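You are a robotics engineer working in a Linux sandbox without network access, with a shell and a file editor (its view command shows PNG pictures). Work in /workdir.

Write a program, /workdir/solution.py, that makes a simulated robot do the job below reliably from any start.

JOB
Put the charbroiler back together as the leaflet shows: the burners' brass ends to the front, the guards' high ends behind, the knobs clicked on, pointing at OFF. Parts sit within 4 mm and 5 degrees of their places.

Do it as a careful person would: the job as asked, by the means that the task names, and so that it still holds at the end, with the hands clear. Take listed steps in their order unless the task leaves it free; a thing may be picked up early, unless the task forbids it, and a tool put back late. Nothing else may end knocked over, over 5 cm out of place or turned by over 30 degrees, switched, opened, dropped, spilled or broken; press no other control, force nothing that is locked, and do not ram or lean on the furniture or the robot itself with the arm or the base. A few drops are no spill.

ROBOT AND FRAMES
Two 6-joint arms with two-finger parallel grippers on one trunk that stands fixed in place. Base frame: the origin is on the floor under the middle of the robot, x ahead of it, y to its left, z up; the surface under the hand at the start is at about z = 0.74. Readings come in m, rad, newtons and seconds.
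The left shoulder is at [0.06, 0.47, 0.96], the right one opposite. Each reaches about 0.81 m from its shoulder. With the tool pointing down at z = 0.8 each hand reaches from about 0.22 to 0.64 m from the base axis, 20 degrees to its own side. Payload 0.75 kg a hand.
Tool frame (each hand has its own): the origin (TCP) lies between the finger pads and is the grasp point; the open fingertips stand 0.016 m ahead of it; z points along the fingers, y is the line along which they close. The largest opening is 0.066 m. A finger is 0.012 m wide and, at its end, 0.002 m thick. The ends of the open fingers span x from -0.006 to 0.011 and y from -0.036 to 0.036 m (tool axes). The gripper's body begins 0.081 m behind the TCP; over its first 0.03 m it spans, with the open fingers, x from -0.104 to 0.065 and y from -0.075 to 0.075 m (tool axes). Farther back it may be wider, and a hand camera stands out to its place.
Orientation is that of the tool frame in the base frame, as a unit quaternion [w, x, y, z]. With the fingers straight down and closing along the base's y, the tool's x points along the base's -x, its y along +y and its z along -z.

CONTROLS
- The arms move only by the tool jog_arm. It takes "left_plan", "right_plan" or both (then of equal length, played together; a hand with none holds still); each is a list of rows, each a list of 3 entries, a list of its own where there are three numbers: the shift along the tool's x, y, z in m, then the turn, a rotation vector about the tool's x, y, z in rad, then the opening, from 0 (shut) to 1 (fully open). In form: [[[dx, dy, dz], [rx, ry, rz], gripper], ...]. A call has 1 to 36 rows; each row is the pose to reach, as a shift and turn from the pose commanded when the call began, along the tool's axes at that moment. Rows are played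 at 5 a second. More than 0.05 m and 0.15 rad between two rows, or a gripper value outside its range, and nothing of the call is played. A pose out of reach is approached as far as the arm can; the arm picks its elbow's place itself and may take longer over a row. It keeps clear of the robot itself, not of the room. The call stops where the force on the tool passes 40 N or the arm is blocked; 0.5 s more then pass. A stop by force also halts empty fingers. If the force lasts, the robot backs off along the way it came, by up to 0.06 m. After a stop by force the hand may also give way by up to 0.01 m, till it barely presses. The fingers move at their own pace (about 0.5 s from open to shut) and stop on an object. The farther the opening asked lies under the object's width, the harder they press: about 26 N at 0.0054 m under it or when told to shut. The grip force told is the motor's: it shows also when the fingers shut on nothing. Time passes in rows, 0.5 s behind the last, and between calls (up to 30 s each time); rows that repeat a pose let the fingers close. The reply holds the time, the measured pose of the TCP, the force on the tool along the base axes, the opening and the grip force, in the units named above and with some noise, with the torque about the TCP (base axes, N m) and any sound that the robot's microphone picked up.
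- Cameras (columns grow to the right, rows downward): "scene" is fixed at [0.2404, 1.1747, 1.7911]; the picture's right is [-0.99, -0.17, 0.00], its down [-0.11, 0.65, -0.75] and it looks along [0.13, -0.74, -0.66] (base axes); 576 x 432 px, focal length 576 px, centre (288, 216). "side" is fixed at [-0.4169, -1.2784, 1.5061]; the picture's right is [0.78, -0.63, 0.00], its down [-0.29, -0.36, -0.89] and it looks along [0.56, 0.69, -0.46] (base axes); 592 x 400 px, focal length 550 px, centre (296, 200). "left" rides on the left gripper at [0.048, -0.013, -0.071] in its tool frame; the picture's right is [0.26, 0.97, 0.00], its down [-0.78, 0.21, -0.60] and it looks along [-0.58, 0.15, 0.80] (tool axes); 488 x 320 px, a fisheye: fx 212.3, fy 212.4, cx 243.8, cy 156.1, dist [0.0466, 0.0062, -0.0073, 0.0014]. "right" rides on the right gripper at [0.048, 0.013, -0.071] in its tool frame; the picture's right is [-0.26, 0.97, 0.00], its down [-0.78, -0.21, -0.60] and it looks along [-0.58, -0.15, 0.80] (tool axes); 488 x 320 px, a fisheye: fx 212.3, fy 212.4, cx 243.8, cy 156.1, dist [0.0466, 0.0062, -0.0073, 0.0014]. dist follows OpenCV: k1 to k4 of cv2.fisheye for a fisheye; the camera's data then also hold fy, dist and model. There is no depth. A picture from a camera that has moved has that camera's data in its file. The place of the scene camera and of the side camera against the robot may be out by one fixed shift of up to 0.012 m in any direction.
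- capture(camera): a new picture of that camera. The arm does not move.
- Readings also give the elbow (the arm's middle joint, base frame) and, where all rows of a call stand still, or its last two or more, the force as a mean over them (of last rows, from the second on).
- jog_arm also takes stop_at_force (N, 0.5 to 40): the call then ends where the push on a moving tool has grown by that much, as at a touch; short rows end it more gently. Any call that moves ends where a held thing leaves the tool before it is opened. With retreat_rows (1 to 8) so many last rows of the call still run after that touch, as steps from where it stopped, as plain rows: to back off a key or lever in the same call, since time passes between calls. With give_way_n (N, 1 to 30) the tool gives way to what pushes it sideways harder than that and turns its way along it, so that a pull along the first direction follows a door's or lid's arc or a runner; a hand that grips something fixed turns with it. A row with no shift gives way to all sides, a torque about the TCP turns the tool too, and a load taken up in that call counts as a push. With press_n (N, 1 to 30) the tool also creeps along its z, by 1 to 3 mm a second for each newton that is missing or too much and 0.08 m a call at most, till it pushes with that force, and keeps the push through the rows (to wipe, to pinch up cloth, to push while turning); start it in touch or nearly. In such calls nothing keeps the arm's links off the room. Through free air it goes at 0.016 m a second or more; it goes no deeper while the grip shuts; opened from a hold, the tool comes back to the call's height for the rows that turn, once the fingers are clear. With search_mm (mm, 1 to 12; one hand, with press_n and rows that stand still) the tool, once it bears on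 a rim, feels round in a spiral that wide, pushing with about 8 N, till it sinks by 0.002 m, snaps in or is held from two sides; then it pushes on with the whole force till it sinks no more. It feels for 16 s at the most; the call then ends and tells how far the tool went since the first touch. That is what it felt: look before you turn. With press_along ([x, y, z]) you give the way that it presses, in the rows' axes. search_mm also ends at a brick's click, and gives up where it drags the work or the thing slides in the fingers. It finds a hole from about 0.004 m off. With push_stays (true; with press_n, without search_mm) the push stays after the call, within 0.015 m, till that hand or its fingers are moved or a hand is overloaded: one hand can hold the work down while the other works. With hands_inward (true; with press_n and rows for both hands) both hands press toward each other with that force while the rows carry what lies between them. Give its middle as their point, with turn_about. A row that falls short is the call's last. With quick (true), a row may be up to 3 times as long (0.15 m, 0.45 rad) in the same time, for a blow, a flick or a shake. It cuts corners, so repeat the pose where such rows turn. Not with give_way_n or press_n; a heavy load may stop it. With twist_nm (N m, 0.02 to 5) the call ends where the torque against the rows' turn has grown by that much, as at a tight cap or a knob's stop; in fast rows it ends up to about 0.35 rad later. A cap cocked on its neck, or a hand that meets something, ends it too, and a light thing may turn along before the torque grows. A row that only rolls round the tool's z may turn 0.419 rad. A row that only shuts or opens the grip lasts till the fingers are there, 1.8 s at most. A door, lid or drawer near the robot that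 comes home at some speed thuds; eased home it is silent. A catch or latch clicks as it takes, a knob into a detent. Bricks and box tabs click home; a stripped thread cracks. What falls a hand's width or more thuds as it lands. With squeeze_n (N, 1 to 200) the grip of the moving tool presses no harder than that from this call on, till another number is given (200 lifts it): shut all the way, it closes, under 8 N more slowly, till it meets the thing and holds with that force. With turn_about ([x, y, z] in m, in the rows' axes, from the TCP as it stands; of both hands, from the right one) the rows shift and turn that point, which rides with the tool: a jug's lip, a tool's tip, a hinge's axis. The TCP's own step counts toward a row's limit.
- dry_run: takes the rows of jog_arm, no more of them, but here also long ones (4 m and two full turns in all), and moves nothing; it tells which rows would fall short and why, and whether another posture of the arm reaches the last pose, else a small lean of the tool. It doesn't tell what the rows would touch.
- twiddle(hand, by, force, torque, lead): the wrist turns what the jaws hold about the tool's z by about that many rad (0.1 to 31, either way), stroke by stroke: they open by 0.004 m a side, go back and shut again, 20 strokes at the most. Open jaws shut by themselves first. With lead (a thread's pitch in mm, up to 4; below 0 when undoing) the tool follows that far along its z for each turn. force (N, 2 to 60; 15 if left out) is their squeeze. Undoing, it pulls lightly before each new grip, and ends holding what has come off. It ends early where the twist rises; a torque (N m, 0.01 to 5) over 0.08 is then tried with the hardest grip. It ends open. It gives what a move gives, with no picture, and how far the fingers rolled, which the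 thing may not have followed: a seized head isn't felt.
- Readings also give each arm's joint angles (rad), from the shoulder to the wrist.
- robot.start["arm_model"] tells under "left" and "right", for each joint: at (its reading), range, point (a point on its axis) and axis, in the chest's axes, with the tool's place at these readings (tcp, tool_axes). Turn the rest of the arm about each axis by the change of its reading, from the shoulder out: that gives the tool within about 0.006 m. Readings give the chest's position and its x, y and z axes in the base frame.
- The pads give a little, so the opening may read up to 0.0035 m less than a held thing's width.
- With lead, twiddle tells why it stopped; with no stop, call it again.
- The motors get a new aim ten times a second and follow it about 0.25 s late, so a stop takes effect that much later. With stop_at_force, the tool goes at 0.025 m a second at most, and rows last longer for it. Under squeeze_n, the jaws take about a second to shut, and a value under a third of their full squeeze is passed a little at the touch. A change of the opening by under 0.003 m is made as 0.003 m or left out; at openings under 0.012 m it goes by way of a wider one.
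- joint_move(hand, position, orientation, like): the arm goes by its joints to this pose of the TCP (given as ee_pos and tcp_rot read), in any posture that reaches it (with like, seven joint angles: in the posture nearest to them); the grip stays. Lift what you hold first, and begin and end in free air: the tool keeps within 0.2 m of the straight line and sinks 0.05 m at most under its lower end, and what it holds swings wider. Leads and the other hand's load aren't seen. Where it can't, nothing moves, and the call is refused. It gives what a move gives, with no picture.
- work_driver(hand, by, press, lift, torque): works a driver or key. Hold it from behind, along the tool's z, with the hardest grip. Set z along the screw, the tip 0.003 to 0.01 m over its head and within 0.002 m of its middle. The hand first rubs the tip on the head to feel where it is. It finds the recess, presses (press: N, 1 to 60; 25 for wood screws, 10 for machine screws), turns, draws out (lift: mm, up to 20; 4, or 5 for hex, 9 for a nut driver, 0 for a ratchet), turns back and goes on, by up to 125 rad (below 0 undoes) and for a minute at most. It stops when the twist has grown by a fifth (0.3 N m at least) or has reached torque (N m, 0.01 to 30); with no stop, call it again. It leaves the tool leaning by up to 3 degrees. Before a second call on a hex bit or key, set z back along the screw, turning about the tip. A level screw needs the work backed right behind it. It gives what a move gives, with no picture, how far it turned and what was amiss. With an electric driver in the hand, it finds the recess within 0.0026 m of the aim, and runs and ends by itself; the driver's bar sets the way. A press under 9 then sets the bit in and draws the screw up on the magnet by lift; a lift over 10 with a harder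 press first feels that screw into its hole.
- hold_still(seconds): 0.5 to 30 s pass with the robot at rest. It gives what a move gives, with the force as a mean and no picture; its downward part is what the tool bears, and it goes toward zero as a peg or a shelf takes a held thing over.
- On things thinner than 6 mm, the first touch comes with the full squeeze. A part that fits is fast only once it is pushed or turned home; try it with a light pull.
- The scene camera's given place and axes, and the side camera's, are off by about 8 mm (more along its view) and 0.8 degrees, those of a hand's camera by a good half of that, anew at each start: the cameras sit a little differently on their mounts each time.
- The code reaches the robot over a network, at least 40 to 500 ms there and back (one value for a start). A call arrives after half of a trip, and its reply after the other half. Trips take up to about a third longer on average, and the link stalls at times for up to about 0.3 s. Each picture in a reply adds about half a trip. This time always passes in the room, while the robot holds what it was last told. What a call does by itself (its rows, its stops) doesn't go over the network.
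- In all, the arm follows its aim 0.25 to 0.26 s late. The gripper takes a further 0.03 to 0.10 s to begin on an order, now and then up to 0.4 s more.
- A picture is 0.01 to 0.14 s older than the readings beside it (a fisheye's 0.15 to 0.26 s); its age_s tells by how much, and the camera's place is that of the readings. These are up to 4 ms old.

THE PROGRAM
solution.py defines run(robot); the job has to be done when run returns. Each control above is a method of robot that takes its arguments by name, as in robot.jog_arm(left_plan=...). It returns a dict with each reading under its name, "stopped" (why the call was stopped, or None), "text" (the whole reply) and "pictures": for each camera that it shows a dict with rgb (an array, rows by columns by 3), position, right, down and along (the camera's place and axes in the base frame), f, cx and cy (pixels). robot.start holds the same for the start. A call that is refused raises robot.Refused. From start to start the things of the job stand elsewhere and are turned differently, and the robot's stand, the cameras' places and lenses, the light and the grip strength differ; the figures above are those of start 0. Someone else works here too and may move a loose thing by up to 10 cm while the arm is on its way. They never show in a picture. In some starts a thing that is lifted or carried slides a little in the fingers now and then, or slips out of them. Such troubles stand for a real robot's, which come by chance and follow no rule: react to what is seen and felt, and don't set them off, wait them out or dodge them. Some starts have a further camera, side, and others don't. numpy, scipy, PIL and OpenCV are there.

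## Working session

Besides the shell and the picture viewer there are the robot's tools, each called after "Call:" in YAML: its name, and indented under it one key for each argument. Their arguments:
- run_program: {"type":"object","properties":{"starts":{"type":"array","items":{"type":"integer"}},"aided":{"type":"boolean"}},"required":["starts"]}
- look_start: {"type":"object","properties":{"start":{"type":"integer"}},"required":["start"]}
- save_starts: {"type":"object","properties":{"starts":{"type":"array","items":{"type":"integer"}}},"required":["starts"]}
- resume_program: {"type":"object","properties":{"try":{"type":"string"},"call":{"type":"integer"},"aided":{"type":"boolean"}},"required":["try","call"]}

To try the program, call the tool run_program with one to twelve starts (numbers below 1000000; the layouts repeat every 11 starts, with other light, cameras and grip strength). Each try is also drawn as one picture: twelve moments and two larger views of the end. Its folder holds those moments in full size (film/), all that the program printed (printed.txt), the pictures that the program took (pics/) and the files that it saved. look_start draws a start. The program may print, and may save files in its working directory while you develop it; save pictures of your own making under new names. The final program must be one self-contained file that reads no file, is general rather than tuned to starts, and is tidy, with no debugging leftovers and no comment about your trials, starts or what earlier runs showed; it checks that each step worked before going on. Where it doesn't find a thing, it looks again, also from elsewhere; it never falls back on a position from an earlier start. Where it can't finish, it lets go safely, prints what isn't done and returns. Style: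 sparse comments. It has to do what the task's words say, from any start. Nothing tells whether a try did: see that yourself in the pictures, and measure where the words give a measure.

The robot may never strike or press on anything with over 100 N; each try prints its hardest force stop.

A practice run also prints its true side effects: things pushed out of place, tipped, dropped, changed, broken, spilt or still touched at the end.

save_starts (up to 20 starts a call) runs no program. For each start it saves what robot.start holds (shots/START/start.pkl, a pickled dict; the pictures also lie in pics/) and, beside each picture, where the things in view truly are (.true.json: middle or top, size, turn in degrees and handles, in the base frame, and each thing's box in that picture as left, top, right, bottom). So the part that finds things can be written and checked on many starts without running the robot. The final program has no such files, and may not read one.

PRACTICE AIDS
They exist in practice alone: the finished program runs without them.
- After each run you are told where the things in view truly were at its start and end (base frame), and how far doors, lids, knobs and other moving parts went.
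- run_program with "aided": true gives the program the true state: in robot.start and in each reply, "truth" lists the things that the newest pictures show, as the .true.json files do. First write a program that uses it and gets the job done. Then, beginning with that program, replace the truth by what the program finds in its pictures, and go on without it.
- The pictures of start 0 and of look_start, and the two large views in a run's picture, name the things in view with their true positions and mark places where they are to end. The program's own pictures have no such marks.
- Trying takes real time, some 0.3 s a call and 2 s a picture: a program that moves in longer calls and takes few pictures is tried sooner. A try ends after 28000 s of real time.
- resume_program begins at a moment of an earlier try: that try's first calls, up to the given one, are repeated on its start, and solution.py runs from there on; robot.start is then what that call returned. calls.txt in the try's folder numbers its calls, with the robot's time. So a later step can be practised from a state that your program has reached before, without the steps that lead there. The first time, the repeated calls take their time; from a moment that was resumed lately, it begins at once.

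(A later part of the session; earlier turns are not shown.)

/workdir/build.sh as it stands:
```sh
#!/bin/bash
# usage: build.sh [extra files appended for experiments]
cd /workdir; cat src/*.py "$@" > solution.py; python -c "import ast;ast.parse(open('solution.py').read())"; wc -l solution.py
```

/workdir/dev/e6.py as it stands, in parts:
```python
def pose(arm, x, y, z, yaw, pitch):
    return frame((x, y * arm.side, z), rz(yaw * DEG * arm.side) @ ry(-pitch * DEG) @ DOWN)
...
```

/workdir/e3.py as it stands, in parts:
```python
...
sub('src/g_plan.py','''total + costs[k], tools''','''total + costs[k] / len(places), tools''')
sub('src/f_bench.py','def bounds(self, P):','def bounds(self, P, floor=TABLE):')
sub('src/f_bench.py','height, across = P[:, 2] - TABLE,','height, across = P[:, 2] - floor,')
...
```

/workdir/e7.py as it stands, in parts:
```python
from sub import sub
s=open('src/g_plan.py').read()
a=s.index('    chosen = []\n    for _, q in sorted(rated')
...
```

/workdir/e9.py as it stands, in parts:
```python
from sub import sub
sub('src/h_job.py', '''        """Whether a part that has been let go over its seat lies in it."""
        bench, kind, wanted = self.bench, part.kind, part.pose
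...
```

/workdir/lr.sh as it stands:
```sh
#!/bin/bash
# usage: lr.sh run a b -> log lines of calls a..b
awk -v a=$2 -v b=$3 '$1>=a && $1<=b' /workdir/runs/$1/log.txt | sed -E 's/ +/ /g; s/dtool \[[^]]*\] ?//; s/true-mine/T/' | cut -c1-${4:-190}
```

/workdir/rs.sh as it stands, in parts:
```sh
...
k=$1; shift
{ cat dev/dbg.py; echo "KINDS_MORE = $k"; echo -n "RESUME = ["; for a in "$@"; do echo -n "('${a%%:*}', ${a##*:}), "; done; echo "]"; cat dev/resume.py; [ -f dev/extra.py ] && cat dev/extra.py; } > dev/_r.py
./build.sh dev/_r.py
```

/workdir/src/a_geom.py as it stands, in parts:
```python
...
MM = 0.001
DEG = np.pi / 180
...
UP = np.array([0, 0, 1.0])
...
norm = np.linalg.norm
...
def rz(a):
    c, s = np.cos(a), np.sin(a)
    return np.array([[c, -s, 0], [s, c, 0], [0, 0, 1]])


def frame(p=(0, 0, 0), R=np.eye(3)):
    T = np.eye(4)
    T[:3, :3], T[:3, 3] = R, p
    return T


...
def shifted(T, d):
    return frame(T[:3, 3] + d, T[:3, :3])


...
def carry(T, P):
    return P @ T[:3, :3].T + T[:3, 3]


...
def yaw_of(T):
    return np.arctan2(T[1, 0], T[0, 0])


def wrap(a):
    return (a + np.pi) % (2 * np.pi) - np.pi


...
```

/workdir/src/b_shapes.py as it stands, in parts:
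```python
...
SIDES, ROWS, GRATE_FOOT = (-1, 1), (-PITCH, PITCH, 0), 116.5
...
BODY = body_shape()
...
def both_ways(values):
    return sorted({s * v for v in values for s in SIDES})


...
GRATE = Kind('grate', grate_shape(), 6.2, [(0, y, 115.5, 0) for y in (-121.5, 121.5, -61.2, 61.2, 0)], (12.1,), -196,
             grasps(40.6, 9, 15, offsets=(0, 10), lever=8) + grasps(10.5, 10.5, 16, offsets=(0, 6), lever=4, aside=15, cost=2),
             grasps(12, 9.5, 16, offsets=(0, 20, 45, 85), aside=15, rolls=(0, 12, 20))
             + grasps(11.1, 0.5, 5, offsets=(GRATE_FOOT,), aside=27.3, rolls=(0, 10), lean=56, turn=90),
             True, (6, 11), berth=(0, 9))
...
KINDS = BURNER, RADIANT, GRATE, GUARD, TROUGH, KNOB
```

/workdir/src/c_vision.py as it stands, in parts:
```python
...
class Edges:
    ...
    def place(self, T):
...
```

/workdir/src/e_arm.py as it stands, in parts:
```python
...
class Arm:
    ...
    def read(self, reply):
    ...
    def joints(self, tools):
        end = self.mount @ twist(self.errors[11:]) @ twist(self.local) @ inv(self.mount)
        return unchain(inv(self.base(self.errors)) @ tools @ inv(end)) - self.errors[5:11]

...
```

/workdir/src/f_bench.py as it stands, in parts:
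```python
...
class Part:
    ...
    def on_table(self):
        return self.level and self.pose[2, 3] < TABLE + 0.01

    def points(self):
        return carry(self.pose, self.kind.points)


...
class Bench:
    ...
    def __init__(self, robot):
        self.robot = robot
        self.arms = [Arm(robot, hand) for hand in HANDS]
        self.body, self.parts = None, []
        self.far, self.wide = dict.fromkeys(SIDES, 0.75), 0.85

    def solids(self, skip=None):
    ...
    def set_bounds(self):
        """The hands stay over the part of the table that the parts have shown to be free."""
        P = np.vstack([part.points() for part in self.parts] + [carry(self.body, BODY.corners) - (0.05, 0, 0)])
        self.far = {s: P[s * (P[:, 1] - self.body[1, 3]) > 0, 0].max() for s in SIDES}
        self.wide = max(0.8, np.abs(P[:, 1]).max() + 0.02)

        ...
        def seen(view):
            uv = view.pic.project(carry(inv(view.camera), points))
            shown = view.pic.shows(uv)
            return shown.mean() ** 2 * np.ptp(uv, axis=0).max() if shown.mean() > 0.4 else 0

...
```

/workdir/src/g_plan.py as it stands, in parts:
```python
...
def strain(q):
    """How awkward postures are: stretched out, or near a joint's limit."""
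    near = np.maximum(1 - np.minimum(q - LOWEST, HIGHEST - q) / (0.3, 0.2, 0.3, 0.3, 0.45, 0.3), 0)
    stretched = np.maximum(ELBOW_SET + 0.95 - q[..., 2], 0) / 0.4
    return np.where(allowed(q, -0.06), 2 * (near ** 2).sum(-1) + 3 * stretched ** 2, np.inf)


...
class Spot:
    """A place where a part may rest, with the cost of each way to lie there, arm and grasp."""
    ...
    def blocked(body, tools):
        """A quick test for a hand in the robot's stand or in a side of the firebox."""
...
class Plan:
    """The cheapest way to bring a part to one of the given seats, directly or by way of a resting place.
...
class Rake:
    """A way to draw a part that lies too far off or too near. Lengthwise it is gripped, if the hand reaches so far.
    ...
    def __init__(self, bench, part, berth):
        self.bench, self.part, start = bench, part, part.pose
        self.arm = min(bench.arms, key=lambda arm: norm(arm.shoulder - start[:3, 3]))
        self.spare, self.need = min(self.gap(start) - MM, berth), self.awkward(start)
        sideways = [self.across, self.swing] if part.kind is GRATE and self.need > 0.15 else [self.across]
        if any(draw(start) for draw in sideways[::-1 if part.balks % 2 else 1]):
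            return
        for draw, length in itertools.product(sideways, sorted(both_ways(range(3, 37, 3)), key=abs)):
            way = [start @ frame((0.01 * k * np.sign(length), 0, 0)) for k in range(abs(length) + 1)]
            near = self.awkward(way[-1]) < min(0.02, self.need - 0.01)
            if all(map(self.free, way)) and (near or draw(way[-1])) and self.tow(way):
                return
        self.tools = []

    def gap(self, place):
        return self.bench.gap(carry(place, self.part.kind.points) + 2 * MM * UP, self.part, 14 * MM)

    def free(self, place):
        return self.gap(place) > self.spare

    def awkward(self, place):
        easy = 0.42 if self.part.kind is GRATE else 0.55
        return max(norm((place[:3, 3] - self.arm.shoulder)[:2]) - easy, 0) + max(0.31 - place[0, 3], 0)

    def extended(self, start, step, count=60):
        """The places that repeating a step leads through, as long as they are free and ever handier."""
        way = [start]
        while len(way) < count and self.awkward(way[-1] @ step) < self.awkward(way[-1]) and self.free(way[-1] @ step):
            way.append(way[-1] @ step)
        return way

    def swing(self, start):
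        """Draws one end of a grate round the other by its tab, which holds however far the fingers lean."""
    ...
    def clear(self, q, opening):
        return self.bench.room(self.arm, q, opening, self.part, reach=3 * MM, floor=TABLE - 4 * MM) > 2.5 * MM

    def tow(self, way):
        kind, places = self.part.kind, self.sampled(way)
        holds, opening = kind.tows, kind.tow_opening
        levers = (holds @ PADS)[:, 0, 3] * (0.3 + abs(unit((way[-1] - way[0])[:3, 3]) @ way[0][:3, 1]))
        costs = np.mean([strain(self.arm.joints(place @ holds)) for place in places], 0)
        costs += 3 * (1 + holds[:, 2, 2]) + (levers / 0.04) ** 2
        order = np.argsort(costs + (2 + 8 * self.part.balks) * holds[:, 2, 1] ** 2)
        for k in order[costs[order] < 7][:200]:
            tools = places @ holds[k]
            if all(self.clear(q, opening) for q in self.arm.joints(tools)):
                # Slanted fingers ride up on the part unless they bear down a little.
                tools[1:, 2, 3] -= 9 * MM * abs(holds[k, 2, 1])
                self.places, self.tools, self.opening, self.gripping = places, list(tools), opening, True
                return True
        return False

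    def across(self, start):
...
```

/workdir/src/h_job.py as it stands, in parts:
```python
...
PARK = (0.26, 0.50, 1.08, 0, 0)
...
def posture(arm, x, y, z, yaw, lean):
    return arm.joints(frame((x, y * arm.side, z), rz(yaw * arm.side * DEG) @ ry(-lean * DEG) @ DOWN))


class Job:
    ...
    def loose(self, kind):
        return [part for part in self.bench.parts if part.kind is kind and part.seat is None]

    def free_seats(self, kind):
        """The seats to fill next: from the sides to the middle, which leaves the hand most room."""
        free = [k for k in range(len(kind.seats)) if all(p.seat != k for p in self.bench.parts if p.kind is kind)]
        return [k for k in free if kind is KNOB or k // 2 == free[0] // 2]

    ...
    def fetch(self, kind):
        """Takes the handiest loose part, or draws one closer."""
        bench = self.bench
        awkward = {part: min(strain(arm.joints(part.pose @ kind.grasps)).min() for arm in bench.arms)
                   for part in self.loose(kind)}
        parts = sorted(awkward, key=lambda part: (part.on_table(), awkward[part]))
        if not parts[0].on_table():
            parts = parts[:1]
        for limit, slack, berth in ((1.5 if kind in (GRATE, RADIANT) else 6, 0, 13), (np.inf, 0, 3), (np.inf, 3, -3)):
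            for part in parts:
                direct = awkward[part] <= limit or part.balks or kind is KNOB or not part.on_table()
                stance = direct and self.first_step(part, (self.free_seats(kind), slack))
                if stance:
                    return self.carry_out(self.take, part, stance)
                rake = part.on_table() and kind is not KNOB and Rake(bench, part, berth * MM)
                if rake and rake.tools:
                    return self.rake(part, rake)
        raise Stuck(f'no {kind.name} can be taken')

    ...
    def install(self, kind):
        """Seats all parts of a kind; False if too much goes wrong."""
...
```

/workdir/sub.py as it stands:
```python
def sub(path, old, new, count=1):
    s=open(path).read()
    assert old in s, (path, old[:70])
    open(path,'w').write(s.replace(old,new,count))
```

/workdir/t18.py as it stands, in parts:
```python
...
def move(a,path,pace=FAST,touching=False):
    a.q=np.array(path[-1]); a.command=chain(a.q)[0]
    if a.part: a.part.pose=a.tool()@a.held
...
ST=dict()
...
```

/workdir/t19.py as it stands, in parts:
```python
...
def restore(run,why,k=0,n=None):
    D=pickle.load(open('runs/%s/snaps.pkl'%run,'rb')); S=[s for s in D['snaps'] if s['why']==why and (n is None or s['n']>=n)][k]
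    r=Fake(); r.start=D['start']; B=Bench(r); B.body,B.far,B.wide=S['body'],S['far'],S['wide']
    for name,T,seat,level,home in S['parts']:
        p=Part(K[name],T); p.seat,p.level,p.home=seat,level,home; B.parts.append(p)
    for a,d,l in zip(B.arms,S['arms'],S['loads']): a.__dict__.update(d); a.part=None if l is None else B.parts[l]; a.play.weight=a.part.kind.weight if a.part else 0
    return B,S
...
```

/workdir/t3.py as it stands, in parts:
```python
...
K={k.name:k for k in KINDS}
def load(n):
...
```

View /workdir/runs/039_start64/film.png

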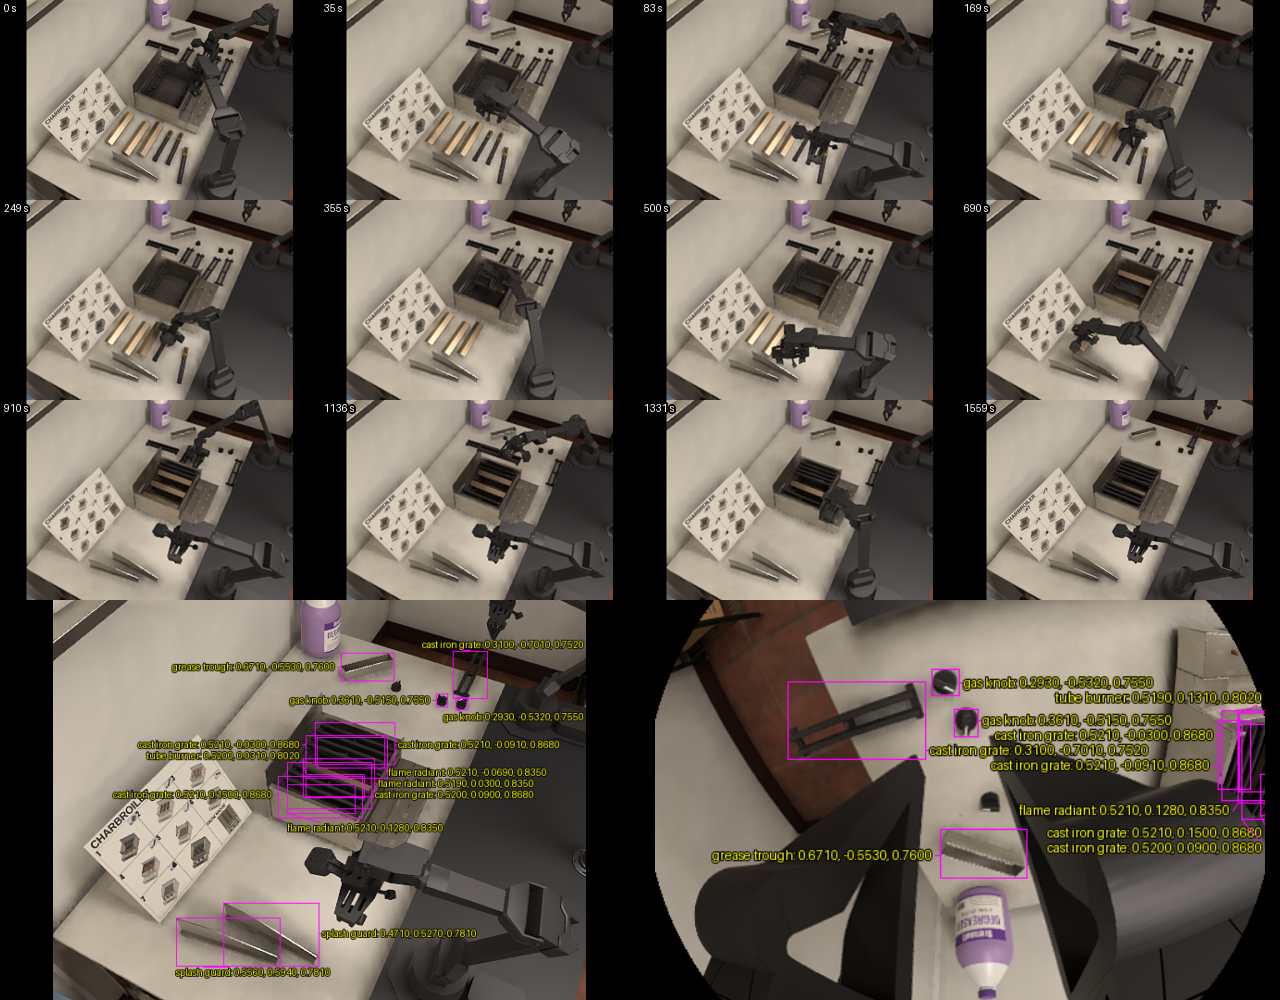

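```bash
cd /workdir && cat t19.py && cat t52.py && sed -n 1,60p src/a_geom.py | grep -n "STAND\|TABLE"
```

```text
exec(open('t3.py').read().split("if __name__")[0])
def restore(run,why,k=0,n=None):
    D=pickle.load(open('runs/%s/snaps.pkl'%run,'rb')); S=[s for s in D['snaps'] if s['why']==why and (n is None or s['n']>=n)][k]
    r=Fake(); r.start=D['start']; B=Bench(r); B.body,B.far,B.wide=S['body'],S['far'],S['wide']
    for name,T,seat,level,home in S['parts']:
        p=Part(K[name],T); p.seat,p.level,p.home=seat,level,home; B.parts.append(p)
    for a,d,l in zip(B.arms,S['arms'],S['loads']): a.__dict__.update(d); a.part=None if l is None else B.parts[l]; a.play.weight=a.part.kind.weight if a.part else 0
    return B,S
def parts_room(B,arm,q):
    tool,fingers=arm.tool(q),np.vstack(fingers_at(arm.opening))
    G=[carry(tool,fingers),carry(tool,PALM_POINTS),arm.forearm(q)]+([carry(tool@arm.held,arm.part.kind.points)] if arm.part else [])
    return np.array([[B.bounds(P),B.gap(P,arm.part,.1)] for P in G]).ravel()/MM
if __name__=='__main__':
    np.set_printoptions(precision=2,suppress=True,linewidth=200)
    B,S=restore(sys.argv[1],'route'); arm=B.arms[HANDS.index(S['hand'])]
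    for q in (arm.q,S['goal']):
        tool=arm.tool(q)
        for height in np.arange(0,9)*30*MM:
            raised = shifted(tool, height * UP)
            wrist = raised[:3, 3] - HAND * raised[:3, 2] - arm.shoulder
            rung = arm.joints(shifted(raised, -unit(wrist) * max(norm(wrist) - 0.585, 0)))
            print(rung,arm.tool(rung)[:3,3],parts_room(B,arm,rung).round())
exec(open('t3.py').read().split("if __name__")[0])
np.set_printoptions(precision=1,suppress=True,linewidth=200)
def topview(B,extra=(),name=None):
    im=np.full((500,500,3),255,np.uint8); px=lambda P:np.c_[(0.05-P[:,1])*700,(0.9-P[:,0])*700].astype(np.int32)
    def draw(P,c): cv2.polylines(im,[cv2.convexHull(px(P))],True,c,1)
    draw(carry(B.body,BODY.corners),(0,0,0))
    for p in B.parts: draw(p.points(),(200,0,0))
    for P,c in extra: draw(P,c)
    return im
ims=[]
for n in map(int,sys.argv[1:]):
    B=load(n)
    g=sorted([p for p in B.parts if p.kind is GRATE],key=lambda p:p.pose[0,3])
    B.parts=[p for p in B.parts if p not in g[:-1] and p.kind not in (BURNER,RADIANT)]
    p=g[-1]; p0=p.pose; ex=[]
    for k in range(4):
        R=Rake(B,p)
        if not R.tools: break
        print(n,'need %.3f'%R.need,np.array([[np.arcsin(T[2,1])/DEG,np.arcsin(T[2,0])/DEG] for T in R.tools]).T.round().tolist())
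        p.pose=R.places[-1]; ex.append((p.points(),[(0,0,255),(0,160,0),(200,0,200),(0,200,200)][k]))
    p.pose=p0; ims.append(topview(B,ex))
while len(ims)%3: ims.append(ims[0]*0)
cv2.imwrite('view/a.png',np.vstack([np.hstack(ims[k:k+3]) for k in range(0,len(ims),3)]))
14:TABLE = 0.74
15:STAND = (0.172, 0.62, 0.845)
53:def flat(x, y, yaw, z=TABLE):
```

```bash
cd /workdir && for s in 63 65 66 67 68; do echo == $s; grep -E "TROUBLE|MISSEATED|!!|slow|Error" runs/039_start$s/log.txt | grep -v "snap\|click" | cut -c1-230; done
```

```text
== 63
  51 TROUBLE a burner is not where it was seen
 490 !! jog_arm stopped in row 6 (right hand): the held thing left the tool; the commanded pose is now the measured one right joints allow a turn about the tool's z of: [1.92, -4.014] / stopped in row 6 (right hand): the held thin
 490 TROUBLE a grate slipped out of the fingers
 739 !! jog_arm stopped in row 5 (left hand): the held thing left the tool; the commanded pose is now the measured one left joints allow a turn about the tool's z of: [2.967, -3.142] / stopped in row 5 (left hand): the held thing 
 739 TROUBLE a guard slipped out of the fingers
1034 !! jog_arm None left joints allow a turn about the tool's z of: [3.84, -2.094] / the left tool went since the first touch: [0.0044, -0.0001, -0.0004]
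== 65
 646 MISSEATED grate [-0.8 -3.3  6.6 -8.9 -0.6 -0.6] true-mine [-0.4  1.   0.3] yaw -0.3
== 66
 856 !! jog_arm None right joints allow a turn about the tool's z of: [2.269, -3.665] / the right tool went since the first touch: [0.0022, -0.0032, -0.0007]
== 67
== 68
 651 !! jog_arm stopped in row 18 (right hand): the held thing left the tool; the commanded pose is now the measured one right joints allow a turn about the tool's z of: [0.873, -5.061] / stopped in row 18 (right hand): the held t
```

```bash
cd /workdir && ./lr.sh 039_start68 615 665 | grep -v creep | cut -c1-260; cat > t55.py <<'EOF'
exec(open('t19.py').read().split("if __name__=='__main__':")[0])
np.set_printoptions(precision=2,suppress=True,linewidth=200)
B,S=restore('039_start64','advance',0,552)
p=[p for p in B.parts if p.kind is GRATE and p.seat is None][0]
print(p.pose, B.far, B.wide)
print([(q.kind.name,(q.pose[:2,3]/MM).round()) for q in B.parts if q.seat is None])
R=Rake(B,p,3*MM); print('need',R.need,'spare',R.spare)
for side, slant in itertools.product(SIDES, both_ways((0, 15, 30))):
    way = R.extended(p.pose, frame(rz(slant * DEG) @ (0, side * 0.01, 0)))
    print(side,slant,len(way),R.awkward(way[-1]), way[-1][:2,3])
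arm=R.arm
for h in GRATE.tows:
    q=arm.joints(p.pose@h)
    if strain(q)<7 and R.clear(q,GRATE.tow_opening): print((h[:3,3]/MM).round(), np.arcsin(h[2,:2])/DEG, strain(q))
EOF
python3 t55.py | head -70
```

```text
 616 look body n353 s0.57 | load s0.50/12 d[-0.4 0.2 -0.1 -0.4 -0.3 0.2] T [-1. -1. 0.7] yaw 0.2
 616 PLAN grate [371. -22. 870.] cost 3.2 0.1s seat 3 l p-40 r-0 o0 w41 t0 z0 op5.0 h26
 619 look body n348 s0.50 | load s0.50/3 d[ 0.2 0.2 -0.4 0.1 0.2 0. ] | x1.7 y10.1,10.2 z25.9,28.4 T [-1.3 1.6 -0.4] yaw -0.0
 623 look body n352 s0.50 | load s0.54/3 d[-0. -0. -0. -0. 0.1 -0. ] | x4.8 y2.8,3.9 z17.5,20.1 T [-1.4 1. -0. ] yaw -0.2
 627 look body n333 s0.46 | load s0.57/3 d[ 0. 0.1 0.4 0.3 2.2 -0. ] | x-0.6 y3.8,3.3 z2.0,12.5 T [-1.6 2.2 -0.5] yaw 0.2
 630 look body n300 s0.48 | load s0.54/3 d[ 0.1 -0. -0.1 -0. -0.5 -0.1] | x-0.8 y6.9,6.7 z1.5,0.9 T [-1. 2. -0.4] yaw 0.1
 640 look body n775 s0.51 
 640 measure grate True n393 s0.56 d [ 0. 0.9 1.4 -0.2 0.2 0.5] T [-0.8 0.8 -0.6] yaw -0.5
 640 SITS grate [0. 0.9 0. 0. 0. 0.5] T [-0.8 0.9 0.7] yaw -0.5
 640 RAKE grate (array([-34.1, 82.4, 45. ]), 0.026000000000000002, True, 'roll 0') [24, 16, 13, 13, 13, 13]
 644 look body n119 s0.77 
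 644 measure grate True n739 s0.56 d [0.1 0.3 0. 0. 0. 0. ] T [0.2 0.3 0.2] yaw 0.4
 649 fingers 0.0 -> 11.8 F33 moved [ 1.7 1.7 0.7 -0.1 0.7 0. ]
 651 !! jog_arm stopped in row 18 (right hand): the held thing left the tool; the commanded pose is now the measured one right joints allow a turn about the tool's z of: [0.873, -5.061] / st
 654 look body n0 s0.00 
 654 measure grate True n744 s0.58 d [ -7.4 -17.9 0. 0. 0. -7.9] T [-1. 0. 0.2] yaw 0.3
 654 PLAN grate [ 722. -472. 740.] cost inf 0.0s seat None 
 654 RAKE grate (array([150., 0., 0.]), 0.026000000000000002, True, 'roll 0') [24, 24, 24, 24, 24, 24]
 659 look body n0 s0.00 
 659 measure grate True n767 s0.59 d [-0.1 0.1 0. 0. 0. 0.1] T [-0.9 -0.1 0.2] yaw 0.2
 663 fingers 0.0 -> 10.8 F33 moved [ 0.4 -0.1 -0.3 0. 0.2 0.3]
[[-0.04 -1.    0.    0.21]
 [ 1.   -0.04  0.   -0.35]
 [ 0.    0.    1.    0.74]
 [ 0.    0.    0.    1.  ]] {-1: np.float64(0.8806783548567312), 1: np.float64(0.7039115045726403)} 0.8
[('knob', array([ 298., -531.])), ('knob', array([ 540., -511.])), ('knob', array([ 366., -515.])), ('trough', array([ 677., -552.])), ('guard', array([473., 529.])), ('guard', array([557., 597.])), ('grate', array([ 213., -355.]))]
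need 0.0965189617781978 spare 0.003
-1 -30 8 0.03459297991749283 [ 0.28 -0.39]
-1 -15 11 0 [ 0.31 -0.38]
-1 0 11 0 [ 0.31 -0.35]
-1 15 12 0 [ 0.32 -0.32]
-1 30 13 0 [ 0.32 -0.29]
1 -30 1 0.0965189617781978 [ 0.21 -0.35]
1 -15 1 0.0965189617781978 [ 0.21 -0.35]
1 0 1 0.0965189617781978 [ 0.21 -0.35]
1 15 1 0.0965189617781978 [ 0.21 -0.35]
1 30 1 0.0965189617781978 [ 0.21 -0.35]
[-115.  -35.   16.] [ 15.75 -10.  ] 0.03814369498524791
[-115.  -37.   16.] [ 23.61 -10.  ] 0.0
[-115.  -38.   15.] [ 31.46 -10.  ] 0.0
[-115.  -40.   14.] [ 39.27 -10.  ] 0.0
[-116.  -34.   15.] [16.  0.] 0.0854150878768439
[-116.  -36.   15.] [24.  0.] 0.0
[-116.  -37.   14.] [32.  0.] 0.0
[-116.  -39.   13.] [40.  0.] 0.0
[-118.  -35.   16.] [15.75 10.  ] 0.027226802230780348
[-118.  -37.   16.] [23.61 10.  ] 0.0
[-118.  -38.   15.] [31.46 10.  ] 0.0
[-118.  -40.   14.] [39.27 10.  ] 0.0
[118. -37.  16.] [ 23.61 -10.  ] 0.0
[118. -38.  15.] [ 31.46 -10.  ] 0.0
[118. -40.  14.] [ 39.27 -10.  ] 0.0
[116. -29.  18.] [-24.   0.] 0.7036736644357046
[116. -36.  15.] [24.  0.] 0.0
[116. -37.  14.] [32.  0.] 0.0
[116. -39.  13.] [40.  0.] 0.0
[119. -36.  18.] [-47.04  10.  ] 0.32265885617864826
[119. -34.  19.] [-39.27  10.  ] 0.14778459515897815
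[119. -31.  19.] [-31.46  10.  ] 0.0161654828042453
[119. -29.  19.] [-23.61  10.  ] 0.0
[115. -37.  16.] [23.61 10.  ] 0.0
[115. -38.  15.] [31.46 10.  ] 0.0
[115. -40.  14.] [39.27 10.  ] 0.0
```

```bash
cd /workdir && cat t18.py && cat t3.py | head -40 && grep -h -A0 "search near\|search 1 found" runs/03[59]_*/log.txt | cut -c1-200 | head -30
```

```text
# kinematic dry run of the whole job: python3 t18.py 2 3 ...
exec(open('t3.py').read().split("if __name__")[0])
V=os.environ.get('V')
def move(a,path,pace=FAST,touching=False):
    a.q=np.array(path[-1]); a.command=chain(a.q)[0]
    if a.part: a.part.pose=a.tool()@a.held
Arm.move=move; Arm.anchor=lambda a:None; Arm.send=lambda a,*x,**k:{'text':'click','stopped':None}
PEND=[0]
def sf(a,w,*x): a.opening=w if w or not PEND[0] else PEND[0]-1*MM; a.grip=w/.066
Arm.set_fingers=sf
def creep(a,goal,*x,**k):
    q=a.joints(goal)
    if not allowed(q,.08): raise Halted('cannot reach')
    if q[1]<a.q[1] and not a.can_lift(a.q): q=a.trimmed(goal,goal[:3,3],1.0)
    move(a,[q])
Arm.creep=creep
Bench.look=lambda b,a:None; Bench.measure_across=lambda *a:None; Bench.measure=lambda *a,**k:True
ot=Job.take
def take(j,part,s):
    PEND[0]=s.width; ot(j,part,s); PEND[0]=0
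Job.take=take
Job.press_on=lambda j,s:creep(s.arm,s.pose@inv(s.arm.held))
Job.square_up=lambda *a:None; Arm.wrenched=lambda a:False
viewpoints=lambda b,a,p:[a.q]
ST=dict()
oroute=find_route
FAILS=[]
def find_route(b,a,goal,*x,**k):
    t=time.time()
    try: r=oroute(b,a,goal,*x,**k)
    except Halted:
        print('  NO ROUTE',a.hand,a.part and a.part.kind.name,a.tool()[:3,3],a.tool(goal)[:3,3],'%.1fs'%(time.time()-t)); r=[goal]
    ST['route'].append(time.time()-t); return r
op=Plan.__init__
def pi(P,b,part,*a,**k):
    t=time.time(); op(P,b,part,*a,**k); ST['plan'].append(time.time()-t)
    if not any(x.part for x in b.arms):
        ST['txt'].append('%s%.0f%s'%(part.kind.name[:2],P.cost,'R' if len(P.steps)>2 else ''))
        if V: print(part.kind.name,'%.2f %.2f'%tuple(part.pose[:2,3]),'cost %.1f %.1fs'%(P.cost,time.time()-t),P.steps[-1].spot.seat if P.steps else None,' | '.join(desc(s) for s in P.steps[:1]+P.steps[-1:]),len(P.steps))
Plan.__init__=pi
ofl=Stance.find_leeway
def fl(s,b):
    ofl(s,b)
    if V and s.spot.seat is not None: print('    leeway',np.round(np.array(s.leeway)/DEG,1))
Stance.find_leeway=fl
ork=Job.rake
def rk(j,part,r): ST['txt'].append('<%.0f%s%s>'%(norm((r.places[-1]-r.places[0])[:3,3])/MM,('S%.0f'%(np.arccos(-r.tools[0][2,2])/DEG) if differs(r.places[0],r.places[-1],999,2) else ('T%.0f' if abs((inv(r.places[0])@r.tools[0])[0,1])<.9 else 'B%.0f')%(np.arcsin(abs(r.tools[0][2,1]))/DEG)) if r.gripping else 'H%.0f'%(np.arccos(-r.tools[0][2,2])/DEG),'' if r.opening else 's')); ork(j,part,r)
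Job.rake=rk
for n in map(int,sys.argv[1:]):
    J=Job.__new__(Job); J.bench=B=load(n); ST.update(route=[],plan=[],txt=[])
    for a in B.arms: move(a,[posture(a,*PARK)]); a.opening=.066
    for kind in KINDS:
        if kind.name not in os.environ.get('K',kind.name) or not J.install(kind):
            if kind.name in os.environ.get('K',kind.name): ST['txt'].append('FAIL')
            for a in B.arms: a.hold(None); move(a,[posture(a,*PARK)])
            for p in J.loose(kind): p.seat=J.free_seats(kind)[0]; p.pose=B.body@kind.seats[p.seat]
    print(n,' '.join(ST['txt']),'| route %d %.0fs max %.1f plan %.0fs max %.1f'%(len(ST['route']),sum(ST['route']),max(ST['route']),sum(ST['plan']),max(ST['plan'])),flush=True)
exec(open('off.py').read())
import sys,os
K={k.name:k for k in KINDS}
def load(n):
    st,log=pickle.load(open(surveys()[n]+'/log.pkl','rb')); r=Fake(); r.start=st
    B=Bench(r); B.body,cal,parts=pickle.load(open('view/bench%d.pkl'%n,'rb'))
    for a,c in zip(B.arms,cal): a.mount,a.errors,a.cov=c
    B.parts=[Part(K[k],T) for k,T in parts]
    if n==11: B.parts.append(Part(GRATE,flat(.743,-.365,-70*DEG)))
    for s in SIDES: B.far[s]=max(p.points()[:,0].max() for p in B.parts if (p.pose[1,3]-B.body[1,3])*s>0)
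    B.wide=max(.8,max(abs(p.points()[:,1]).max() for p in B.parts)+.02)
    return B
def desc(s):
    G=s.grasp; T=s.pose; rel=inv(s.spot.pose)@T
    return '%s b%.2f p%.0f r%.0f o%.0f t%.0f y%.0f z%.0f op%.1f h%.0f'%(s.arm.hand[0],s.arm.joints(T@G)[2]-ELBOW_SET,np.arcsin(G[2,0])/DEG,np.arcsin(G[2,1])/DEG,carry(G,FINGERTIP-(0,0,.004))[0]/MM,np.arcsin(rel[2,1])/DEG,rel[1,3]/MM,rel[2,3]/MM,(s.opening-s.width)/2/MM,s.hover/MM)
if __name__=='__main__':
  for n in map(int,sys.argv[1:]):
    B=load(n); print('==',n,B.body[:2,3],B.far,B.wide)
    for kind in KINDS:
        if kind.name not in os.environ.get('K',kind.name):
            for k,p in enumerate([p for p in B.parts if p.kind is kind]): p.seat=k; p.pose=B.body@kind.seats[k]
        while True:
            todo=[p for p in B.parts if p.kind is kind and p.seat is None]
            if not todo: break
            free=[k for k in range(len(kind.seats)) if all(p.seat!=k for p in B.parts if p.kind is kind)]
            if kind is GRATE: free=[k for k in free if k//2==free[0]//2]
            t=time.time(); part=min(todo,key=lambda p:p.pose[0,3]); P=Plan(B,part,free)
            print(kind.name,'%.2f %.2f'%tuple(part.pose[:2,3]),'cost %.1f %.1fs'%(P.cost,time.time()-t),P.steps[-1].spot.seat if P.steps else None,' | '.join(desc(s) for s in P.steps[:1]+P.steps[-1:]),len(P.steps))
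            part.seat=P.steps[-1].spot.seat if P.steps else free[0]; part.pose=B.body@kind.seats[part.seat]
 250 search near [('radiant', array([478., 270., 740.]), True, 'true-mine [ 0.7  0.1 -0.4] yaw -0.3')]
--
 102 search 1 found; missing {} [('burner', array([344., 278.]), 'true-mine [-1.3  0.1  0. ] yaw -0.5')]
 102 search near [('burner', array([344., 278., 740.]), True, 'true-mine [-1.3  0.1  0. ] yaw -0.5')]
--
 205 search 1 found; missing {} [('burner', array([446., 294.]), 'true-mine [-1.   1.4  0. ] yaw -0.5')]
 205 search near [('burner', array([446., 294., 740.]), True, 'true-mine [-1.   1.4  0. ] yaw -0.5')]
--
 457 search 1 found; missing {} [('grate', array([ 261., -426.]), 'true-mine [-0.9 -1.2  0.2] yaw 0.5')]
 457 search near [('grate', array([ 261., -426.,  740.]), True, 'true-mine [-0.9 -1.2  0.2] yaw 0.5')]
--
 316 search 1 found; missing {} [('radiant', array([575., 374.]), 'true-mine [ 0.   1.1 -0.4] yaw -0.1')]
 316 search near [('radiant', array([575., 374., 740.]), True, 'true-mine [ 0.   1.1 -0.4] yaw -0.1')]
--
 766 search 1 found; missing {} [('trough', array([ 611., -540.]), 'true-mine [ 0.4 -0.   0. ] yaw 0.1')]
 766 search near [('trough', array([ 611., -540.,  740.]), True, 'true-mine [ 0.4 -0.   0. ] yaw 0.1')]
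--
  74 search 1 found; missing {} [('grate', array([ 774., -455.]), 'true-mine [-2.8  4.6  0.2] yaw -0.5')]
--
  90 search 1 found; missing {} [('burner', array([403., 300.]), 'true-mine [-0.4  0.2  0. ] yaw 0.5')]
  90 search near [('burner', array([403., 300., 740.]), True, 'true-mine [-0.4  0.2  0. ] yaw 0.5')]
--
 484 search near [('radiant', array([562., 225., 740.]), True, 'true-mine [-0.7  0.5 -0.4] yaw 0.0')]
--
  63 search 1 found; missing {} [('burner', array([376., 374.]), 'true-mine [-0.3  0.   0. ] yaw 0.3')]
  63 search near [('burner', array([376., 374., 740.]), True, 'true-mine [-0.3  0.   0. ] yaw 0.3')]
--
 503 search 1 found; missing {} [('grate', array([ 509., -307.]), 'true-mine [0.8 0.6 0.2] yaw -0.4')]
 503 search near [('grate', array([ 509., -307.,  740.]), True, 'true-mine [0.8 0.6 0.2] yaw -0.4')]
--
```

```bash
cd /workdir && cat > t56.py <<'EOF'
# the disturbances seen so far
exec(open('t3.py').read().split("if __name__")[0])
import glob
for f in sorted(glob.glob('runs/0[23]*/snaps.pkl')):
    try: S=pickle.load(open(f,'rb'))['snaps']
    except Exception: continue
    for i,s in enumerate(S[:-1]):
        if s['why']=='trouble' and s.get('lost') is not None and s['loads']==[None,None]:
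            name,T,*_=s['parts'][s['lost']]
            nxt=next((x for x in S[i+1:] if x['why']=='advance'),None)
            if nxt is None or T[2,3]>.745: continue
            n2,T2=nxt['parts'][-1][:2]
            if n2!=name: continue
            d=T2[:2,3]-T[:2,3]
            print(f[5:16],name,(T[:2,3]*1000).round(),(d*1000).round(),'|%.0f|'%(norm(d)*1000),'yaw %.0f'%((wrap(2*(yaw_of(T2)-yaw_of(T)))/2)/DEG))
EOF
python3 t56.py
```

```text
035_start56 radiant [480. 319.] [ -1. -49.] |49| yaw -0
035_start58 burner [250. 277.] [94.  0.] |94| yaw -2
035_start59 grate [ 309. -400.] [-48. -26.] |55| yaw 6
035_start60 radiant [656. 351.] [-81.  23.] |84| yaw -3
035_start60 trough [ 606. -541.] [5. 1.] |5| yaw -0
035_start62 burner [402. 288.] [ 1. 12.] |12| yaw 0
039_start63 burner [375. 375.] [ 1. -1.] |1| yaw 0
039_start64 radiant [556. 372.] [ 1. -1.] |1| yaw -0
039_start64 grate [ 278. -329.] [-65. -26.] |69| yaw 1
```

```bash
cd /workdir && cat > e10.py <<'EOF'
from sub import sub
sub('src/g_plan.py', '''        sideways = [self.across, self.swing] if part.kind is GRATE and self.need > 0.15 else [self.across]
''', '''        swinging = part.kind is GRATE and (self.need > 0.15 or start[0, 3] < 0.26 or berth < 0)
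        sideways = [self.across, self.swing] if swinging else [self.across]
''')
sub('src/g_plan.py', '''        return self.gap(place) > self.spare
''', '''        aside = np.abs(np.array([place[1, 3], self.part.pose[1, 3]]) - self.bench.body[1, 3])
        return aside[0] < max(aside[1] + 0.01, 0.55) and self.gap(place) > self.spare
''')
EOF
PYTHONPATH=. python3 e10.py && ./build.sh && cat > t57.py <<'EOF'
# kinematic dry runs with a part moved by someone: python3 t57.py seed0 seed1 [kind]
exec(open('t18.py').read().split("for n in map(int,sys.argv[1:]):")[0])
if not os.environ.get('ROUTE'): find_route=lambda b,a,goal,*x,**k:[goal]
import io,contextlib
def trial(seed,only=None):
    rng=np.random.default_rng(seed); n=2+seed%11
    kind=K[only] if only else KINDS[rng.choice(6,p=np.array([3,3,5,2,1,3])/17)]
    J=Job.__new__(Job); J.bench=B=load(n); ST.update(route=[0],plan=[],txt=[])
    for a in B.arms: move(a,[posture(a,*PARK)]); a.opening=.066
    for k in KINDS[:KINDS.index(kind)]:
        for p in J.loose(k): p.seat=J.free_seats(k)[0]; p.pose=B.body@k.seats[p.seat]
    which=rng.integers(len(kind.seats)); seen=[]; note=['']
    def confirm(part,arm):
        if part not in seen and part.on_table():
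            seen.append(part)
            if len(seen)==which+1:
                for _ in range(60):
                    a=rng.uniform(0,2*np.pi); d=rng.uniform(.04,.1)*np.array([np.cos(a),np.sin(a),0]); T=shifted(part.pose,d)@frame(R=rz(rng.normal(0,3)*DEG))
                    P=carry(T,kind.points)
                    if B.gap(P+2*MM*UP,part)>4*MM and P[:,0].min()>.181 and P[:,0].max()<max(part.points()[:,0].max()+.03,B.far[1 if T[1,3]>B.body[1,3] else -1]) and np.abs(P[:,1]-B.body[1,3]).max()<.78:
                        note[0]='%s %s'%((T[:2,3]/MM).round(),(d[:2]/MM).round()); part.pose=part.home=T; ST['txt'].append('*'); return False
        return True
    J.confirm=confirm; t=time.time()
    with contextlib.redirect_stdout(io.StringIO()) as out: ok=J.install(kind)
    print('OK  ' if ok else 'FAIL',seed,n,kind.name,note[0],' '.join(ST['txt']),'%.0fs'%(time.time()-t),out.getvalue().replace('\n','; ')[:200],flush=True)
    return J
if __name__=='__main__':
    for seed in range(int(sys.argv[1]),int(sys.argv[2])): trial(seed,*sys.argv[3:])
EOF
(OMP_NUM_THREADS=1 timeout 560 python3 t57.py 0 500 > o1.txt 2>&1 & OMP_NUM_THREADS=1 timeout 560 python3 t57.py 500 1000 > o2.txt 2>&1; wait; cat o1.txt o2.txt | cut -c1-4 | sort | uniq -c; grep -h -v "^OK" o1.txt o2.txt | cut -c1-260)
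```

```text
2251 solution.py
      2 FAIL
    176 OK  
FAIL 21 12 trough [ 559. -735.] [-65. -51.] tr1 * trinf <20T12> trinf trinf trinf 186s no trough can be taken; 
FAIL 543 6 grate [ 217. -271.] [-19.  77.] grinf <40T20> * grinf gr2 grinf gr6R gr3 grinf grinf <150T0> grinf gr2 grinf grinf <90T0> grinf grinf <170T0> grinf gr5R gr2 grinf grinf grinf 68s no grate can be taken; 
```

```bash
cd /workdir && cat o1.txt o2.txt | awk '{print $4}' | sort | uniq -c; cat o1.txt o2.txt | awk '{for(i=1;i<=NF;i++) if($i ~ /^[0-9]+s$/ && $i+0>12) print}' | cut -c1-240 | head -20; cat > t58.py <<'EOF'
exec(open('t57.py').read().split("if __name__=='__main__':")[0])
def topview(B,extra=()):
    im=np.full((600,1000,3),255,np.uint8); px=lambda P:np.c_[(0.85-P[:,1])*580,(0.95-P[:,0])*580].astype(np.int32)
    def draw(P,c): cv2.polylines(im,[cv2.convexHull(px(P))],True,c,1)
    draw(carry(B.body,BODY.corners),(0,0,0)); draw(np.array([[0,-.62],[0,.62],[.172,.62],[.172,-.62]]),(0,0,0))
    for p in B.parts: draw(p.points(),(200,0,0))
    for P,c in extra: draw(P,c)
    return im[:520]
ims=[]
PL=Plan.__init__
for seed in map(int,sys.argv[1:]):
    J=trial(seed); ims.append(topview(J.bench))
    pickle.dump([(p.kind.name,p.pose,p.seat) for p in J.bench.parts],open('view/mc%d.pkl'%seed,'wb'))
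cv2.imwrite('view/a.png',np.vstack(ims))
EOF
python3 t58.py 21 543
```

```text
     29 burner
     41 grate
     31 guard
     30 knob
     37 radiant
     10 trough
OK   5 7 trough [ 617. -774.] [ 25. -66.] tr1 * trinf <50T12> trinf <30T0> trinf <30T0> tr1 117s 
OK   11 2 burner [404. 286.] [-34. -25.] bu9R bu6 bu11 bu5R * bu6R bu3 14s 
OK   20 11 radiant [419. 206.] [-76.  15.] ra4R * ra4R ra1 ra5R ra2 ra5R ra0 13s 
FAIL 21 12 trough [ 559. -735.] [-65. -51.] tr1 * trinf <20T12> trinf trinf trinf 186s no trough can be taken; 
OK   44 2 burner [356. 362.] [-82.  51.] bu9R bu6 bu11 bu5R * bu6R bu3 20s 
OK   523 8 burner [441. 306.] [-14. -57.] bu3 bu14R bu11 bu2 * bu3 13s 
OK   539 2 burner [421. 257.] [-16. -54.] bu9R bu6 bu11 bu5R * bu5R bu3 14s 
FAIL 543 6 grate [ 217. -271.] [-19.  77.] grinf <40T20> * grinf gr2 grinf gr6R gr3 grinf grinf <150T0> grinf gr2 grinf grinf <90T0> grinf grinf <170T0> grinf gr5R gr2 grinf grinf grinf 68s no grate can be taken; 
OK   553 5 guard [410. 749.] [-33.  82.] gu1 gu3R * guinf guinf gu6R gu1 30s 
OK   583 2 burner [358. 300.] [-79. -11.] bu9R bu6 bu11 bu5R * bu6R bu3 13s 
OK   605 2 burner [380. 269.] [-57. -42.] bu9R bu6 bu11 bu5R * bu6R bu3 15s 
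FAIL 21 12 trough [ 559. -735.] [-65. -51.] tr1 * trinf <20T12> trinf trinf trinf 170s no trough can be taken; 
FAIL 543 6 grate [ 217. -271.] [-19.  77.] grinf <40T20> * grinf gr2 grinf gr6R gr3 grinf grinf <150T0> grinf gr2 grinf grinf <90T0> grinf grinf <170T0> grinf gr5R gr2 grinf grinf grinf 46s no grate can be taken; 
```

View /workdir/view/a.png

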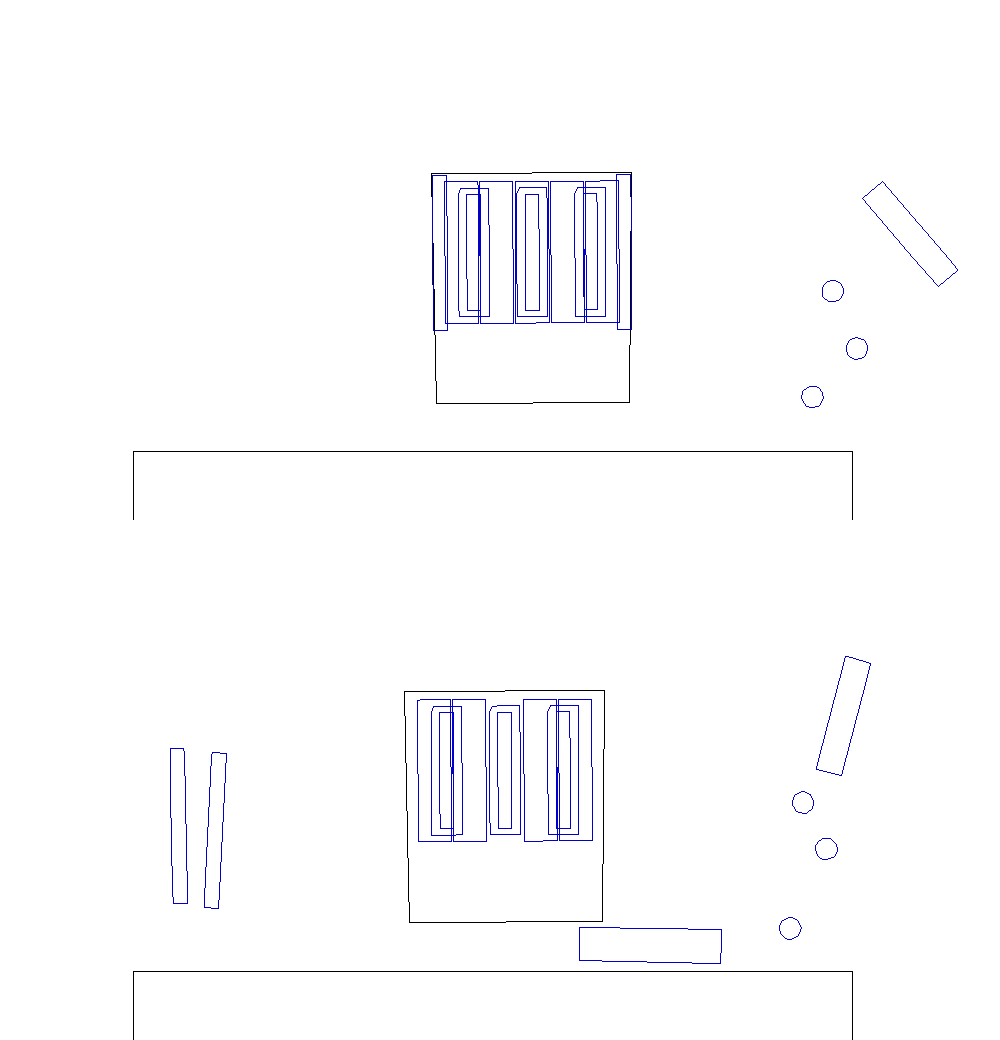

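```bash
cd /workdir && cat > t59.py <<'EOF'
exec(open('t57.py').read().split("if __name__=='__main__':")[0])
np.set_printoptions(precision=3,suppress=True,linewidth=200)
B=load(6); B.parts=[]
for k,T,s in pickle.load(open('view/mc543.pkl','rb')): p=Part(K[k],T); p.seat=s; B.parts.append(p)
p=[p for p in B.parts if p.kind is GRATE and p.seat is None][0]; start=p.pose
R=Rake(B,p,3*MM); print(R.need,R.spare,R.gap(start))
for length in both_ways((3,6,9,12,15)):
    way = [start @ frame((0.01 * k * np.sign(length), 0, 0)) for k in range(abs(length) + 1)]
    print(length,way[-1][:2,3],all(map(R.free,way)),R.across(way[-1]),R.swing(way[-1]),R.tow(way))
EOF
python3 t59.py
```

```text
0.09340144239381254 0.003 0.01061836343431931
-15 [ 0.214 -0.421] False False False False
-12 [ 0.214 -0.391] False False False False
-9 [ 0.215 -0.361] True False False False
-6 [ 0.215 -0.331] True False True False
-3 [ 0.216 -0.301] True False False False
3 [ 0.217 -0.241] True False False False
6 [ 0.218 -0.211] True False False False
9 [ 0.218 -0.181] True False False False
12 [ 0.219 -0.151] True False False False
15 [ 0.219 -0.121] True False False False
```

```bash
cd /workdir && cat > e11.py <<'EOF'
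from sub import sub
sub('src/g_plan.py', '''        costs += 3 * (1 + holds[:, 2, 2]) + (levers / 0.04) ** 2
''', '''        costs += 3 * (1 + holds[:, 2, 2]) + (levers / 0.04) ** 2 + 9 * Spot.blocked(self.bench.body, way[0] @ holds)
''')
sub('src/g_plan.py', "order[costs[order] < 7][:200]", "order[costs[order] < 7][:350]")
sub('src/f_bench.py', '''        self.far, self.wide = dict.fromkeys(SIDES, 0.75), 0.85
''', '''        self.far, self.wide, self.proven = dict.fromkeys(SIDES, 0.75), 0.85, []
''')
sub('src/f_bench.py', '''        P = np.vstack([part.points() for part in self.parts] + [carry(self.body, BODY.corners) - (0.05, 0, 0)])
''', '''        self.proven += [part.points() for part in self.parts if part.on_table()]
        P = np.vstack(self.proven + [carry(self.body, BODY.corners) - (0.05, 0, 0)])
''')
sub('src/h_job.py', '''        bench = self.bench
        awkward = {''', '''        bench = self.bench
        bench.set_bounds()
        awkward = {''')
sub('t3.py', "    for s in SIDES: B.far", "    B.set_bounds()\n    for s in SIDES: B.far")
sub('t19.py', "    for a,d,l in zip", "    B.proven=[np.array([(B.far[s],s*(B.wide-.02),.75) for s in SIDES])]\n    for a,d,l in zip")
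sub('dev/resume.py', "    del ALL\n", "    del ALL\n    B.proven = [np.array([(B.far[s], s * (B.wide - .02), .75) for s in SIDES])]\n")
EOF
PYTHONPATH=. python3 e11.py && ./build.sh && python3 t59.py && (python3 t57.py 21 22 & python3 t57.py 543 544; wait; python3 t57.py 5 6;)
```

```text
2253 solution.py
0.09340144239381254 0.003 0.01061836343431931
-15 [ 0.214 -0.421] False False False False
-12 [ 0.214 -0.391] False False False False
-9 [ 0.215 -0.361] True False False False
-6 [ 0.215 -0.331] True False True True
-3 [ 0.216 -0.301] True False False True
3 [ 0.217 -0.241] True False False True
6 [ 0.218 -0.211] True False False True
9 [ 0.218 -0.181] True False False True
12 [ 0.219 -0.151] True False False True
15 [ 0.219 -0.121] True False False True
OK   21 12 trough [ 559. -735.] [-65. -51.] tr1 * tr1 0s 
OK   543 6 grate [ 217. -271.] [-19.  77.] grinf <40T20> * grinf gr2 grinf <60B0> grinf <89S16> gr6R gr3 gr0 grinf <150T0> gr5R gr2 grinf <90T0> grinf <170T0> gr5R gr2 16s 
OK   5 7 trough [ 617. -774.] [ 25. -66.] tr1 * tr1 1s 
```

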